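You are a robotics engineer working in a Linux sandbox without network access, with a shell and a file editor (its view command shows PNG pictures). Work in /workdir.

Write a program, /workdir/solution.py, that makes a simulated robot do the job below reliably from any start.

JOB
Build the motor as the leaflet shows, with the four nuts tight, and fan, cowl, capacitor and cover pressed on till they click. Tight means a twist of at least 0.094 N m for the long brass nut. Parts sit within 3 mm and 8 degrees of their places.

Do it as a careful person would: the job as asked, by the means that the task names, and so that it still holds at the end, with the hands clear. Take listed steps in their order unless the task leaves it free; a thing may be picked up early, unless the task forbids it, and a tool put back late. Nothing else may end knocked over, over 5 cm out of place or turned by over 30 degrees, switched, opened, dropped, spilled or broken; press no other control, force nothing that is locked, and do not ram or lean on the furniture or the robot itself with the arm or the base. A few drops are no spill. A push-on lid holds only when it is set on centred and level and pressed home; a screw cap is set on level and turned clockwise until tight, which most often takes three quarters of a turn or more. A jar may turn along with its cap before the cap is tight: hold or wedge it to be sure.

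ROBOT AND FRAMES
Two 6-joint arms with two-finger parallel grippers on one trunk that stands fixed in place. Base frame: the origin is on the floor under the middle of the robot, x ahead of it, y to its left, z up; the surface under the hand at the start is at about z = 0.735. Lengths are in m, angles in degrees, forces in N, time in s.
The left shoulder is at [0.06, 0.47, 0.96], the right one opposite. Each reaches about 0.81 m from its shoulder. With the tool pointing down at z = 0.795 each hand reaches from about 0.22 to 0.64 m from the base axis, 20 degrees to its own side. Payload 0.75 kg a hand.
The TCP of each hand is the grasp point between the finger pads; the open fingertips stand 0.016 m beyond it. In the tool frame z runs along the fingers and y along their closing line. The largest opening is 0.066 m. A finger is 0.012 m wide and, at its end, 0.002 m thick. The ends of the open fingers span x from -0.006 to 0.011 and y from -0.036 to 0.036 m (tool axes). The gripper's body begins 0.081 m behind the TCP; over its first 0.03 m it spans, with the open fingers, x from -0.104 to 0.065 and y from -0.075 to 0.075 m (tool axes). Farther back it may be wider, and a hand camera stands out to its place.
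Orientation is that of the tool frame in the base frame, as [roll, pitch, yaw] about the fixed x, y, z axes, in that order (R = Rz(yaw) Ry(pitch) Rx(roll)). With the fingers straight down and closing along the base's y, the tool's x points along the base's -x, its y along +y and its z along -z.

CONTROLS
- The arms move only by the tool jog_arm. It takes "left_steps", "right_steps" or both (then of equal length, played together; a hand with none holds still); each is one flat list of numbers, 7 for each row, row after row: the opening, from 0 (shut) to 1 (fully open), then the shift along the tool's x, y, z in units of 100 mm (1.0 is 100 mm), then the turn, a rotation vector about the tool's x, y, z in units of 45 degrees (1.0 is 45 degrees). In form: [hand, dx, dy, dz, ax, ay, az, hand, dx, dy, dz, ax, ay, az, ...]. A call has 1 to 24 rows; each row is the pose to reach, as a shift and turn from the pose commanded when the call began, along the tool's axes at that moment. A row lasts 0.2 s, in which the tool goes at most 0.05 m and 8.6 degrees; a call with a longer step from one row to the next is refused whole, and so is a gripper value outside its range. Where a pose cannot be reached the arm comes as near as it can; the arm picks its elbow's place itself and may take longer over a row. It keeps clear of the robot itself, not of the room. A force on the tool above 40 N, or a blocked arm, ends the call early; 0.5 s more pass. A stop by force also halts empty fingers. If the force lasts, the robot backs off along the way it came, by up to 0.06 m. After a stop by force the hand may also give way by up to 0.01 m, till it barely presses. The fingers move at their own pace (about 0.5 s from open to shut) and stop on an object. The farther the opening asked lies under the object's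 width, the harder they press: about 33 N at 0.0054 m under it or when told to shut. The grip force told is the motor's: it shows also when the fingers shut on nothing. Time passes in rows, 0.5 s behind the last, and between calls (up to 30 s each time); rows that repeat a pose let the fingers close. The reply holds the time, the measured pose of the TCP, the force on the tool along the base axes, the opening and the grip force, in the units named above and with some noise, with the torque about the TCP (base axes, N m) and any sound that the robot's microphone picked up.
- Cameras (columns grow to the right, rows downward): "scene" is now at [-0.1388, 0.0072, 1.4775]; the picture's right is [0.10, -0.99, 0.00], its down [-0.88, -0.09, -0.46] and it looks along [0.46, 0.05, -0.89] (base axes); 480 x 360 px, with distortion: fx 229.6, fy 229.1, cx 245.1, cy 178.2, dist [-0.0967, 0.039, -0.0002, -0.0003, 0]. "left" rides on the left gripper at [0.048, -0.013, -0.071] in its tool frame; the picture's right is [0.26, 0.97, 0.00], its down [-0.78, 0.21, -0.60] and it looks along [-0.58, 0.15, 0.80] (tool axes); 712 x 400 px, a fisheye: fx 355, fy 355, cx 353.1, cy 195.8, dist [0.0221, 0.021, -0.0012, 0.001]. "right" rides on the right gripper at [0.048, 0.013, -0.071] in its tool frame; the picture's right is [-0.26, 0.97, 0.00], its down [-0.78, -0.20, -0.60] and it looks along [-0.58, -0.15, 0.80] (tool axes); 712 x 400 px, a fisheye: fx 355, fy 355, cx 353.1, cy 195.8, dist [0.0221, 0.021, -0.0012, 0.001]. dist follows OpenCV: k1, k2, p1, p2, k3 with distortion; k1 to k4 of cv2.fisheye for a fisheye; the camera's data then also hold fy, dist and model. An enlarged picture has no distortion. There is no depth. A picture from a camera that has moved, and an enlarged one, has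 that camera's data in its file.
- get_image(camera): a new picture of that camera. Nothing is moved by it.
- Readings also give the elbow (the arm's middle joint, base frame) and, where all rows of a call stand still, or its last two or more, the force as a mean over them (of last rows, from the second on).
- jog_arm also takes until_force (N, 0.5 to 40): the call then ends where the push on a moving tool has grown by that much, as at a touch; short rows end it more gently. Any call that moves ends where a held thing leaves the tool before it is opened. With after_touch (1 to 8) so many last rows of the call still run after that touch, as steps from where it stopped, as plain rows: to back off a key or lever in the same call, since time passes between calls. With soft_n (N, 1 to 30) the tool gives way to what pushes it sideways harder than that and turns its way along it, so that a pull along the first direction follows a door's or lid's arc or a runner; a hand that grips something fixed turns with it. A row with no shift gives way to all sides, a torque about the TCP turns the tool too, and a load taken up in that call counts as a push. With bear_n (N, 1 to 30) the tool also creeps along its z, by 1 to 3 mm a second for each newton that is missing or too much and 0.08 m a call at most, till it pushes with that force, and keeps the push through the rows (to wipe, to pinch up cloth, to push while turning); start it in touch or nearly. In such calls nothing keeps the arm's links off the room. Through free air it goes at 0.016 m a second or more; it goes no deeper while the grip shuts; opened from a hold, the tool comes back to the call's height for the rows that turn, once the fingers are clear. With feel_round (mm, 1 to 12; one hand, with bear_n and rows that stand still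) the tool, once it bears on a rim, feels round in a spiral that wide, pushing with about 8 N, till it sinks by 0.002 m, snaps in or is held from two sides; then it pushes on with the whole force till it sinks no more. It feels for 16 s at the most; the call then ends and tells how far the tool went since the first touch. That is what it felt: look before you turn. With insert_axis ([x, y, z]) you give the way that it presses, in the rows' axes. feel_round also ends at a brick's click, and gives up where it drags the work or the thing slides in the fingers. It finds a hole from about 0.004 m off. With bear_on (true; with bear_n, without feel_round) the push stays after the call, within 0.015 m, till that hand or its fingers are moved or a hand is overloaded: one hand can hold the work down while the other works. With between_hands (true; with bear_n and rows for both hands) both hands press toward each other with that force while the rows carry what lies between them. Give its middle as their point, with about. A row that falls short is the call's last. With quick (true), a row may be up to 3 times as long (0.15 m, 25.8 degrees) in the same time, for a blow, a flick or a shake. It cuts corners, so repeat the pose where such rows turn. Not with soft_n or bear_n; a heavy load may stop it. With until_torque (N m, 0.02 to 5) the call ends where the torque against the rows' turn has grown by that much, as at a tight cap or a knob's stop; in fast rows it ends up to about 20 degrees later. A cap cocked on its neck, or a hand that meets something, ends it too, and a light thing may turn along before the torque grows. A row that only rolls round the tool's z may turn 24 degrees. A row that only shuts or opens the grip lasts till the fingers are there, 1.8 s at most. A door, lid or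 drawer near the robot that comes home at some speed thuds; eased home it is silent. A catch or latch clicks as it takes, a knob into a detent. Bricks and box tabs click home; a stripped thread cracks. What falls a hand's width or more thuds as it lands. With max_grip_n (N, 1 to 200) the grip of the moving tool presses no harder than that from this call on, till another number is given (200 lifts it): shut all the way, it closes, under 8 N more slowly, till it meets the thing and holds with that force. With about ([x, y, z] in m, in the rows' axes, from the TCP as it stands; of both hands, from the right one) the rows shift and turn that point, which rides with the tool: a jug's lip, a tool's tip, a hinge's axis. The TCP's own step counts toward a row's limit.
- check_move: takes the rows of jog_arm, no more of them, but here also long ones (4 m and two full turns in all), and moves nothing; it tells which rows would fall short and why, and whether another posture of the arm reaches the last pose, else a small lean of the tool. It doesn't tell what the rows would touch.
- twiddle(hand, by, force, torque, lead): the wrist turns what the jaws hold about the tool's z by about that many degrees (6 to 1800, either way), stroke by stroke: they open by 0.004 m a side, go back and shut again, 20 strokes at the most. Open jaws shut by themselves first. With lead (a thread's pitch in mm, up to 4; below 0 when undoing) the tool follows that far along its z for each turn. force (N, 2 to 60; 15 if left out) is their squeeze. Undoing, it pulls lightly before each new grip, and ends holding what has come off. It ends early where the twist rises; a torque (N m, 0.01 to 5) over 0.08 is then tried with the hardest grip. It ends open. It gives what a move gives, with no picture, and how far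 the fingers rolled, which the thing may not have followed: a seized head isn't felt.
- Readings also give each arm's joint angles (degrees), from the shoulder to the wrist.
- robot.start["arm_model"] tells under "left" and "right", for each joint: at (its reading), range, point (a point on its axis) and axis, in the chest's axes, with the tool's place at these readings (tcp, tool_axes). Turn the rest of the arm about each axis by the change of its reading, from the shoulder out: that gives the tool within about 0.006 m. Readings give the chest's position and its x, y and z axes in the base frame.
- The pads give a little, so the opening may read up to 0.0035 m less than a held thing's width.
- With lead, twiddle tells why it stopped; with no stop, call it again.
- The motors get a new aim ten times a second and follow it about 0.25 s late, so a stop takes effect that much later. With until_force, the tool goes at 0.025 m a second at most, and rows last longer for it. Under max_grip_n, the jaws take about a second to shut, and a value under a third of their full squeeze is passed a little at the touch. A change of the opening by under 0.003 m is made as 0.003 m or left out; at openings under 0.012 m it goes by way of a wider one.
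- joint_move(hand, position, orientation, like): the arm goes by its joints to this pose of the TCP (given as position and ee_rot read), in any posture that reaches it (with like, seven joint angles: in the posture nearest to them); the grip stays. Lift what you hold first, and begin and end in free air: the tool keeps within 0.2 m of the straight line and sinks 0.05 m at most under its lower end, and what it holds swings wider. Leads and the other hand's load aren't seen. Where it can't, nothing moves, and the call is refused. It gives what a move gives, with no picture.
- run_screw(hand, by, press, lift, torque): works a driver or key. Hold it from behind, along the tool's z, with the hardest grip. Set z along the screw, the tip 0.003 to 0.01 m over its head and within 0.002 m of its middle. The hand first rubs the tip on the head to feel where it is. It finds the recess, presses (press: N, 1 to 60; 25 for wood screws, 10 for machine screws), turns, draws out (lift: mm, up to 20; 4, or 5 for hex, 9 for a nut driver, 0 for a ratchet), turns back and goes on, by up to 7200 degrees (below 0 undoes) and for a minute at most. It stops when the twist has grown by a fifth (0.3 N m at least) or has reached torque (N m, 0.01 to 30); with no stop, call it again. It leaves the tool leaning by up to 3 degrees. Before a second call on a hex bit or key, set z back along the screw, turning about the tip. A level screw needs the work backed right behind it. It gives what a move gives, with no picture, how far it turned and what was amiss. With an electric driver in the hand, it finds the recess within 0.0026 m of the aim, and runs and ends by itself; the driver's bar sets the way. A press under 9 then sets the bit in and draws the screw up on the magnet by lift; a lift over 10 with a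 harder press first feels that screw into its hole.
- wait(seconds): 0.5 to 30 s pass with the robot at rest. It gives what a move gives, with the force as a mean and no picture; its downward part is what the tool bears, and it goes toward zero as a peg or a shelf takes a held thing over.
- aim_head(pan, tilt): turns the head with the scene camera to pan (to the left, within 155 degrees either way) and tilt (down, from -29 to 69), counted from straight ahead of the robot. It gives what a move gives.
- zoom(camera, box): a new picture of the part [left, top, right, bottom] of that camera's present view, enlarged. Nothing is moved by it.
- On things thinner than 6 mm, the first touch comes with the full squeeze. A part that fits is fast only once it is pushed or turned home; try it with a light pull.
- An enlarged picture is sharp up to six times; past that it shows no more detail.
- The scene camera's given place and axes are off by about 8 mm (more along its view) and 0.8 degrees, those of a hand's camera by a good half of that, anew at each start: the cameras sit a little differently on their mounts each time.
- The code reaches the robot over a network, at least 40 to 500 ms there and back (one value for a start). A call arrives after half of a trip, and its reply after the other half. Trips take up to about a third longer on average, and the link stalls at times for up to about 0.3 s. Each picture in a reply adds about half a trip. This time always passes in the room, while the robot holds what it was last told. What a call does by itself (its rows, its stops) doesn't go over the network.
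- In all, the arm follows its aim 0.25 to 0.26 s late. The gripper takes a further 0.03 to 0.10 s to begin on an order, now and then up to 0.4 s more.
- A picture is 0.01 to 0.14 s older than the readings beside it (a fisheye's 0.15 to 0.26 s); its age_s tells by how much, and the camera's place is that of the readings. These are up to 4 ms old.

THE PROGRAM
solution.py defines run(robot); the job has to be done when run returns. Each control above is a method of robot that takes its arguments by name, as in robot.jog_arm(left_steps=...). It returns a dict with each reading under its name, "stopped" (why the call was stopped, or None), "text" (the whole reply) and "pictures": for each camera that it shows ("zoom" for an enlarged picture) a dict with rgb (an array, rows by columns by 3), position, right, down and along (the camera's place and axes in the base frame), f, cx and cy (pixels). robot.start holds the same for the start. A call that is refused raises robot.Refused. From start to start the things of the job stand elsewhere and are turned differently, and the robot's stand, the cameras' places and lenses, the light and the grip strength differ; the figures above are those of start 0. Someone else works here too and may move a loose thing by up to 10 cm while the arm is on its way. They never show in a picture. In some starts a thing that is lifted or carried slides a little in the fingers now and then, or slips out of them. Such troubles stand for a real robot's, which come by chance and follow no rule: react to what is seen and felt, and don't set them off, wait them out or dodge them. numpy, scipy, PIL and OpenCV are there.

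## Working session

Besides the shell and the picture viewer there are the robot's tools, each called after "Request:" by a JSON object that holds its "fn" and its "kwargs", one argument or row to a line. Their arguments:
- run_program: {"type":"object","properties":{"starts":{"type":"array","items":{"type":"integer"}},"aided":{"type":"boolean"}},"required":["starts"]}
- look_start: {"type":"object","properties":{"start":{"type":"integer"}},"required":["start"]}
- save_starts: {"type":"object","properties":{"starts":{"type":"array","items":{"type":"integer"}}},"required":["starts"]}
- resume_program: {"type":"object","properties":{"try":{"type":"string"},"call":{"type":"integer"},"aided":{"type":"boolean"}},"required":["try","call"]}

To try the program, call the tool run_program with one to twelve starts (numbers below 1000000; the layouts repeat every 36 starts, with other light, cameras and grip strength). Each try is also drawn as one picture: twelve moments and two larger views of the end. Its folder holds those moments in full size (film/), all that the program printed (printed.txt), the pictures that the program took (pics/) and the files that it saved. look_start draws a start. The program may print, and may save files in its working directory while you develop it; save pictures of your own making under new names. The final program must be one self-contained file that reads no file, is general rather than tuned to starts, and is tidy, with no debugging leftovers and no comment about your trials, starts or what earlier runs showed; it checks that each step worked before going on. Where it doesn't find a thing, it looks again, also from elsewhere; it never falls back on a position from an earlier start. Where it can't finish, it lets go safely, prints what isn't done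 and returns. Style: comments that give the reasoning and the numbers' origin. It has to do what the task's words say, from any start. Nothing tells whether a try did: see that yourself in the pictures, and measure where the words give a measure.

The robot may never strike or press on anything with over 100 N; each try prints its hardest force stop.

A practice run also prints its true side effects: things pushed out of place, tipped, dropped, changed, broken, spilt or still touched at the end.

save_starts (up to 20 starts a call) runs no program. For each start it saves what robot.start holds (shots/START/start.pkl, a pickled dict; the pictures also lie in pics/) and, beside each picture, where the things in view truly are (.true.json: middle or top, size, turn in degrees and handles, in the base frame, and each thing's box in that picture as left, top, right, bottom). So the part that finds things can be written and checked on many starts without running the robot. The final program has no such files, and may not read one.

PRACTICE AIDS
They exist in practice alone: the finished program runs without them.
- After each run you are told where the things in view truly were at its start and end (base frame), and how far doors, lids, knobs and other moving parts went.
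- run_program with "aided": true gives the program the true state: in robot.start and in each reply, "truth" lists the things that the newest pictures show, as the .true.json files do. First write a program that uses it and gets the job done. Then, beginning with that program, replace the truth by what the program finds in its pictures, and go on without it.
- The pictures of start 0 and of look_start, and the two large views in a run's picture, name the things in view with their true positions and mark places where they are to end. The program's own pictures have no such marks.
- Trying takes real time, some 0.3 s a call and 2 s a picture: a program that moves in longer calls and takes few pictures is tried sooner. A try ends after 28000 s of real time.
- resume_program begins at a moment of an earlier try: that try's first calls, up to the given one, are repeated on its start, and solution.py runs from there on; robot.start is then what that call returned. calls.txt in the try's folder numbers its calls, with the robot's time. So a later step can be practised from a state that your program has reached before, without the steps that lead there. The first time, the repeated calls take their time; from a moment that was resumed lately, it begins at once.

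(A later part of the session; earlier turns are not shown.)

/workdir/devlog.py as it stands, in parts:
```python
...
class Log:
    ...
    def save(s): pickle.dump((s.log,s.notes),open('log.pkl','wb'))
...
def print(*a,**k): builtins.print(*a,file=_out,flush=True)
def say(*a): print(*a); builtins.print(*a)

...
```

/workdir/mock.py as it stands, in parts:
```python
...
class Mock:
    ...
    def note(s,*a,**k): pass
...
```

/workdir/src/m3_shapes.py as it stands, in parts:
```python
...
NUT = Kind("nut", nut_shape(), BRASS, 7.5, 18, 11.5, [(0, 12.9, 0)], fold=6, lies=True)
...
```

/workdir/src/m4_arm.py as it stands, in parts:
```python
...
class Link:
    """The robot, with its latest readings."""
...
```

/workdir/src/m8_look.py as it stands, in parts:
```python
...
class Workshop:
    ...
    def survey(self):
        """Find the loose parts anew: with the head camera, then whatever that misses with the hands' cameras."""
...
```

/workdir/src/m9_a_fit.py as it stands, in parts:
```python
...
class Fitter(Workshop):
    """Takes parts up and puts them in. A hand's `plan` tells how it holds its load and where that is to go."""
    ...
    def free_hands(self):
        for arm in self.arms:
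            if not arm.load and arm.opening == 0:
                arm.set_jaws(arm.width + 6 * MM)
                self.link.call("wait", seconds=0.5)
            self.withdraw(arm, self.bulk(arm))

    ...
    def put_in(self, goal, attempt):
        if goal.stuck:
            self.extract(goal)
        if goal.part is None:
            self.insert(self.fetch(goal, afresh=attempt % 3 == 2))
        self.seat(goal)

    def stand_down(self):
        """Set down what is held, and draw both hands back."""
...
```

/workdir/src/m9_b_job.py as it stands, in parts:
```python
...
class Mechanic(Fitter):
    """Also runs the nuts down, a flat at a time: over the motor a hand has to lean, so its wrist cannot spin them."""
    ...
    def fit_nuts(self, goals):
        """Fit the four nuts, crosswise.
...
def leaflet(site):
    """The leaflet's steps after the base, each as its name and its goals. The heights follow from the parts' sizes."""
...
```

```bash
cd /workdir && cat > exp11.py <<'EOF'
class Stop(BaseException): pass
def main(robot):
    cap=globals().get('CAP',2000); nuts=globals().get('NUTS','place'); tries=globals().get('TRIES',4)
    call=Link.call
    def capped(self,control,**k):
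        if self.readings['time_s']>cap: raise Stop()
        return call(self,control,**k)
    Link.call=capped
    def persist(self, work):
        for attempt in range(tries):
            try:
                if attempt:
                    self.free_hands()
                    if attempt % 2 == 0 or not any(arm.load for arm in self.arms): self.survey()
                return work(attempt)
            except Trouble as trouble:
                say(f"  t={self.link.readings['time_s']:.0f} {trouble}"); last=trouble
        raise last
    Fitter.persist=persist
    done=[]
    try:
        m=Mechanic(robot); steps=leaflet(m.bench.base); broken=False
        m.persist(lambda attempt: attempt or m.survey())
        for name,goals in steps:
            if broken and name not in ('cover','capacitor'): continue
            print('=====',name,'t=%.0f call %d'%(m.link.readings['time_s'],len(robot.log))); robot.note('step',name=name)
            try:
                if goals[0].kind is NUT and nuts=='full': m.fit_nuts(goals)
                else:
                    for goal in goals: m.persist(lambda attempt: m.put_in(goal,attempt))
                done.append('%s %.0f'%(name.split()[-1][:4],m.link.readings['time_s']))
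            except Exception as e:
                say('FAILED',name,repr(e)); print(traceback.format_exc()); broken=broken or name in ('stator','rotor','top end shield')
                try: m.stand_down()
                except Exception as e: say('stand_down',repr(e)); print(traceback.format_exc())
            robot.save()
        m.stand_down()
    except Stop: say('time cap')
    finally: say(', '.join(done))
EOF
python3 build.py exp11.py CAP=1900 && cat src/m5_plan.py | sed -n 1,300p
```

```text
2576 lines
# ---------------------------------------------------------------- room for the hand

FINGERTIP = np.array([3.6, 0, 16]) * MM  # midway between the fingers' ends, in the tool frame
# Joint ranges with a margin; the elbow and the wrist's pitch are kept off their straight, singular positions.
LIMITS = np.array([[-170, -95, 26, -165, 10, -165], [170, 70, 160, 165, 112, 165]]) * DEG


def within_limits(q):
    # With the hand rolled over, its housing meets the forearm some 32 degrees sooner.
    return q is not None and (q >= LIMITS[0]).all() and (q <= LIMITS[1]).all() and q[4] <= LIMITS[1, 4] + 32 * DEG * np.cos(q[5])


def box_points(low, high, spacing):
    axes = [np.linspace(a, b, 2 + int((b - a) / spacing)) for a, b in zip(low, high)]
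    grid = np.stack(np.meshgrid(*axes, indexing="ij"), -1).reshape(-1, 3)
    return grid[((grid == low) | (grid == high)).any(1)] * MM


def finger_points():
    """Points on the finger at +y when shut: a wedge that grows toward the hand."""
    points = []
    for back in np.r_[0:20:2.5, 20:98:4]:
        grown = min(back, 68)
        x0, x1, y0, y1 = min(-3, -1.25 - 0.39 * grown), max(10.5, 8.5 + 0.24 * grown), 0.099 * grown, 2.1 + 0.437 * grown
        xs, ys = np.linspace(x0, x1, 3 + int((x1 - x0) / 4)), np.linspace(y0, y1, 2 + int((y1 - y0) / 4))
        points += [(x, y, 16 - back) for x in xs for y in ys if x in (x0, x1) or y in (y0, y1)]
    return np.array(points) * MM


FINGER_POINTS = finger_points()
# Rail, camera and the housing opposite it, as the robot's description bounds them.
BODY_POINTS = np.vstack([box_points((-28, -75, -111), (28, 75, -81), 6), box_points((28, -23, -105), (65, 23, -68), 6),
                         box_points((-104, -24, -135), (-28, 24, -84), 10), box_points((-35, -35, -230), (35, 35, -111), 18)])


def hand_points(width):
    finger = FINGER_POINTS + [0, width / 2, 0]
    return np.vstack([finger, finger * [1, -1, 1], BODY_POINTS])


def floor_under(points, margin=3 * MM):
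    on_tray = (points[..., :2] > np.array(TRAY[0]) * MM - margin) & (points[..., :2] < np.array(TRAY[1]) * MM + margin)
    return np.where(on_tray.all(-1), 0, TABLE)


class Bench:
    """What stands where."""

    def __init__(self, stand):
        self.parts = []
        self.base = np.eye(4)  # the motor base's pose; it creeps on the tray while it is worked on
        self.ceiling = TABLE  # during a search, anything may stand anywhere up to this height
        # The robot's own platform overhangs the near edge (the robot keeps 15 mm off it); the leaflet stands behind.
        self.fixed = [(BASE, self.base), (FIXTURES, np.eye(4)), (Shape().prism(rectangle(300, 900, 0, (-107, 0)), 770, 848), stand),
                      (Shape().prism(rectangle(50, 500, 0, (50, 0)), -20, 400), pose([0.25, 0, 0], rot_y(12 * DEG)))]

    def solids(self, but=()):
        return [(BASE, self.base)] + [(p.kind.shape, p.pose) for p in self.parts if p not in but]

    def loose(self, kind=None):
        return [p for p in self.parts if not p.fitted and kind in (None, p.kind)]

    def missing(self, kind):
        return KIT[kind] - sum(part.kind is kind for part in self.parts)

    def motor(self, but=()):
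        """The base with all that is fitted, as one shape in the bench frame."""
        shape = Shape().add(BASE, self.base)
        for part in self.parts:
            if part.fitted and part not in but:
                shape.add(part.kind.shape, part.pose)
        return shape

    def shift_motor(self, X):
        self.base[:] = X @ self.base
        for part in self.parts:
            if part.fitted:
                part.pose = X @ part.pose

    def room(self, points, but=(), floor=True):
        """The least distance from points to anything on the bench; 30 mm stands for any more."""
        gap = min(30 * MM, (points[:, 2] - np.maximum(floor_under(points), self.ceiling)).min() if floor else np.inf)
        low = points[points[:, 2] < 0.2]
        for shape, T in self.fixed:
            gap = min(gap, shape.distance(apply(inverse(T), low), gap).min(initial=gap))
        for part in self.parts:
            if part not in but:
                near = low[np.linalg.norm(low - part.middle, axis=1) < part.kind.size + gap]
                if len(near):
                    gap = min(gap, part.kind.shape.distance(apply(inverse(part.pose), near), gap).min())
        return gap


# ---------------------------------------------------------------- choosing grasps

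def azimuth(arm, point):
    way = point - apply(arm.geometry.foot, SHOULDER[arm.side])
    return np.arctan2(way[1], way[0])


def rest_joints(side):
    """The hand drawn back to its own side, above everything and out of the head camera's way."""
    return joints_for(side, pose(SHOULDER[side] + [0.28, 0, 0.10], tool_axes(0, 0)))


def lies(T):
    return tilt_of(T) > 60 * DEG


class Grasp:
    """The tool's pose in a part's frame, with the pads' distance when shut on it and when open.

    `twist` turns the part's frame as it rests into its frame as it is held.
    """

    def __init__(self, kind, heading, lean, width, ahead, height, twist=np.eye(4), cost=0.0):
        R = tool_axes(heading, lean)
        if kind.flat:  # a leaning finger touches with its lower corner, so that little of it reaches below the grip
            self.pad = FINGERTIP + [4.4 * MM * min(1, lean / (25 * DEG)), 0, 0]
        else:  # square to a round part's axis, the fingertips have to pass its widest place
            self.pad = FINGERTIP - UP * (4 if width < 40 * MM else 1.5) * MM * np.clip((abs(np.sin(lean)) - 0.75) / 0.2, 0, 1)
        self.tool = pose(rot_z(heading) @ [ahead, 0, height] - R @ self.pad, R)
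        self.heading, self.lean, self.width, self.height, self.twist, self.cost = heading, lean, width, height, twist, cost
        self.style = (lean, width, ahead, height)
        self.wide = min(Arm.JAWS, width + (6 if kind is FAN else 12) * MM)
        self.loose = min(Arm.JAWS, width + 5 * MM)


class Tamp(Grasp):
    """The fingertips, `width` apart, on a part's top. When they lean, they touch it with their lowest corners."""

    def __init__(self, kind, lean, width):
        super().__init__(kind, 0, lean, width, 0, kind.height)
        self.pad = FINGERTIP + [6.5 * MM * min(1, lean / (8 * DEG)), 0, 0]
        self.tool[:3, 3] = kind.height * UP - self.tool[:3, :3] @ self.pad
        self.loose = width


def grasps(kind, T, makeshift):
    """The grasps that come at a part at T from above: the usual ones, or else makeshifts for a part in a bad place."""
    holds, heights, twists = kind.holds, [kind.grip], [np.eye(4)]
    leans = np.arange(0, 61 if tilt_of(T) < 5 * DEG else 91, 2.5 if makeshift else 5)
    if lies(T):
        leans = np.arange(-150, 151, 5 if makeshift else 10)
        if kind is not ROTOR:  # held near its middle, it does not swing
            heights = [0.65 * kind.height, 0.5 * kind.height][:1 + makeshift]
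        if kind is NUT:  # it lies on a flat, so it is taken across the corners; and either end may be the top
            holds, twists = [(30, 14.9, 0)], [np.eye(4), pose([0, 0, kind.height], rot_x(np.pi))]
    elif kind is NUT and T[2, 3] < TABLE / 2 and makeshift:  # on the table it may stand close to the tray's edge
        heights = [15 * MM]
    elif T[2, 3] < 4 * MM:  # off its holder, a thin ring cannot be reached under
        heights = [max(kind.grip, 0.4 * MM)]
    if makeshift and not lies(T):
        if kind in (COVER, NUT):  # the jaws square it up as they shut
            twists = [pose(R=rot_z(angle * DEG)) for angle in (-20, -10, 0, 10, 20)]
        elif not kind.fold or kind is SHIELD:  # friction holds it by a chord on the near side, up to 10 degrees off
            holds = [(None, width * np.cos(angle), -width / 2 * np.sin(angle)) for _, width, _ in holds for angle in np.array([0, 5, 10]) * DEG]
    for (heading, width, ahead), lean, twist in itertools.product(holds, leans * DEG, twists):
        for turn in (np.arange(0, 360, 7.5 if heading is None else 360 / kind.fold) + (heading or 0)) * DEG:
            up = T[2, :3] @ twist[:3, :3] @ tool_axes(turn, lean)
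            if up[2] < -0.45 and abs(up[1]) < (0.15 if lies(T) else 0.45):
                cost = (max(np.arccos(min(-up[2], 1)), 0 if lies(T) else lean) / (30 * DEG)) ** 2
                cost += makeshift * (1 + (3 * abs(yaw_of(twist)) if twist[2, 2] > 0 else 0) + (30 * -ahead / width if heading is None else 0))
                yield from (Grasp(kind, turn, lean, width * MM, ahead * MM, height, twist, cost) for height in heights)


def backed(T, by):
    return shifted(T, -by * T[:3, 2])


def strain(arm, poses):
    """How awkward the postures for these tool poses are; infinite if one cannot be reached."""
    worst = 0.0
    for T in poses:
        q = arm.geometry.joints(T)
        if not within_limits(q):
            return np.inf
        # The hand follows its command badly near the shoulder's stop, with a nearly straight elbow or wrist, and
        # with a much rolled forearm.
        _, shoulder, elbow, roll, pitch, spin = q / DEG
        worst = max(worst, max(0, shoulder - 67) / 2 + max(0, 52 - elbow) / 11 + max(0, 34 - elbow) / 6
                    + max(0, 30 - pitch) / 12 + (roll / 70) ** 2 + (spin / 160) ** 2)
    return worst


def can_lift(arm, q, weight):
    """The shoulder's motor is at its limit when gravity pulls the joint 2.5 degrees from its command."""
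    return q is not None and (not weight or arm.sag(q, weight)[1] < 2.45 * DEG)


def crowding(gap, enough, least):
    return np.inf if gap < least else 6 * max(0, 1 - gap / enough) ** 2


LOOK_FROM = 45 * MM  # how far the open hand stands back from a part to look at it


def approach(bench, arm, part, T, grasp):
    """The cost of getting the open hand round a part to T, and whether it has to come straight down for that."""
    hand = hand_points(grasp.wide)
    at_grasp = apply(T, hand)
    # The finger's points lie 2 mm outside its true corners, so they may seem to touch the floor.
    if ((at_grasp[:, 2] - floor_under(at_grasp)).min() < (-2 if part.kind.flat else 0.5 - 2.5 * np.sin(tilt_of(T))) * MM
            or part.kind.shape.distance(apply(grasp.tool, hand)).min() < 1.5 * MM):
        return np.inf, False

    def cramp(poses):
        return max(crowding(bench.room(apply(X, hand), [part], floor=False), 10 * MM, 2.5 * MM) + strain(arm, [X]) for X in poses)

    there = cramp([T, shifted(T, 15 * MM * UP)])
    if there == np.inf:
        return there, False
    return min((max(there, cramp([backed(T, LOOK_FROM / 2), backed(T, LOOK_FROM)])), False),
               (max(there, cramp([shifted(T, 30 * MM * UP)])) + 2.5, True))


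def way_out(bench, arm, part, T, grasp):
    """The shortest level shift after which a part taken with the tool at T can be raised, or None.

    A heavy part far out has to be drawn nearer first, and one beside the robot's platform away from it.
    """
    points = np.vstack([hand_points(grasp.width)[::2], apply(inverse(grasp.tool), part.kind.hull)])

    def clear(shifts):
        return all(bench.room(apply(shifted(T, shift), points), [part], floor=False) > 2 * MM for shift in shifts)

    for far in np.arange(0, 201, 20) * MM:
        for turn in np.array([180, 160, 200, 135, 225, 90, 270, 45, 315, 0] if far else [0]) * DEG:
            shift = rot_z(azimuth(arm, T[:3, 3]) + turn) @ [far, 0, 0]
            q = arm.geometry.joints(shifted(T, shift + 25 * MM * UP))
            if (within_limits(q) and can_lift(arm, q, part.kind.weight)
                    and clear(shift * gone / far + 15 * MM * UP for gone in np.arange(20 * MM, far + MM, 10 * MM))
                    and clear(shift + height * MM * UP for height in (40, 70, 100))):
                return shift
    return None


def place_crowding(bench, part, grasp, poses, rise):
    hand = hand_points(grasp.loose)
    gap = 30 * MM
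    # The fingertips may end just above what the part sits on, so the test begins a little higher.
    for T, height in itertools.product(poses, np.linspace(3.5 * MM, rise, 2 + int(rise / (20 * MM)))):
        gap = min(gap, bench.room(apply(shifted(T, height * UP), hand), [part]))
        if gap < 1 * MM:
            break
    return crowding(gap, 5 * MM, 1 * MM)


class Goal:
    """A place for a part on `site`, with the heights (mm) of its foot: clear of everything, first able to touch,
    where it is let go, and home.

    `within`: how well it has to be aimed. `caught`: once below this it cannot go astray. `slack`: how far above home
    it may stay. `fold`: the symmetry of the fit, as for a Kind. `tamps`: the openings with which fingertips can press
    on the part. `clicks`: it is a push fit. `onto`: the goal of a part that it goes over, and that may lean.
    """

    def __init__(self, site, kind, at, clear, entry, release, home, within=0.9, caught=None, slack=1.2, fold=0, tamps=(),
                 clicks=False, onto=None):
        self.site, self.kind, self.at, self.fold = site, kind, np.array(at) * MM, fold
        self.clear, self.entry, self.release, self.home = clear * MM, entry * MM, release * MM, home * MM
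        self.within, self.caught, self.slack = within * MM, (caught or max(entry - 2.5, release + 2)) * MM, slack * MM
        self.tamps, self.clicks, self.onto = tamps, clicks, onto
        self.part, self.plan, self.stuck = None, None, False  # the part that has been let go here, and how

    def pose(self, z, R=np.eye(3)):
        return self.site @ set_down(self.kind, R, self.at, z)

    def attitudes(self, grasp):
        """The ways in which the part may be turned here, each with a cost."""
        if self.fold and not isinstance(grasp, Tamp):
            return [(0.0, rot_z(yaw * DEG)) for yaw in np.arange(0, 360, 360 / self.fold)]
        return [(0.0, rot_z(yaw * DEG - grasp.heading)) for yaw in np.arange(0, 360, 7.5)]

    def prospect(self, R):
        """What is still to be done for a part that is left here."""
        return 0.0


class Spot(Goal):
    """A free place on the tray where a part is set down, to be taken up again with a better grip.

    `outlook` gives the cost of going on from a resting pose.
    """

    def __init__(self, kind, at, lying, outlook):
        super().__init__(np.eye(4), kind, at / MM, 25, 0, 0, 0)
        self.lying, self.outlook, self.known = lying, outlook, {}

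    def attitudes(self, grasp):
        # Let go at up to 0.6 of the angle at which it would tip over, a part rocks back upright.
        most = min(0.6 * np.arctan(min(self.kind.radius, 30 * MM) / (self.kind.height / 2)), 30 * DEG) * (self.kind is not NUT)
        tips = [(0, np.pi / 2), (0, -np.pi / 2)] if self.lying else [(3 * share ** 2, share * most) for share in {0, 0.5, 1} if most or not share]
        hinge = unit(grasp.tool[:3, 1] * [1, 1, 0])
        return [(cost, rot_z(yaw - grasp.heading) @ rot(hinge * tip)) for cost, tip in tips
                for yaw in np.arange(0, 360, 30 if self.lying else 15) * DEG]

    def rest(self, R):
        """The pose in which the part ends when let go in the attitude R."""
        return self.pose(0, on_side(self.kind, np.arctan2(R[1, 2], R[0, 2])) if self.lying else rot_z(yaw_of(R)))
```

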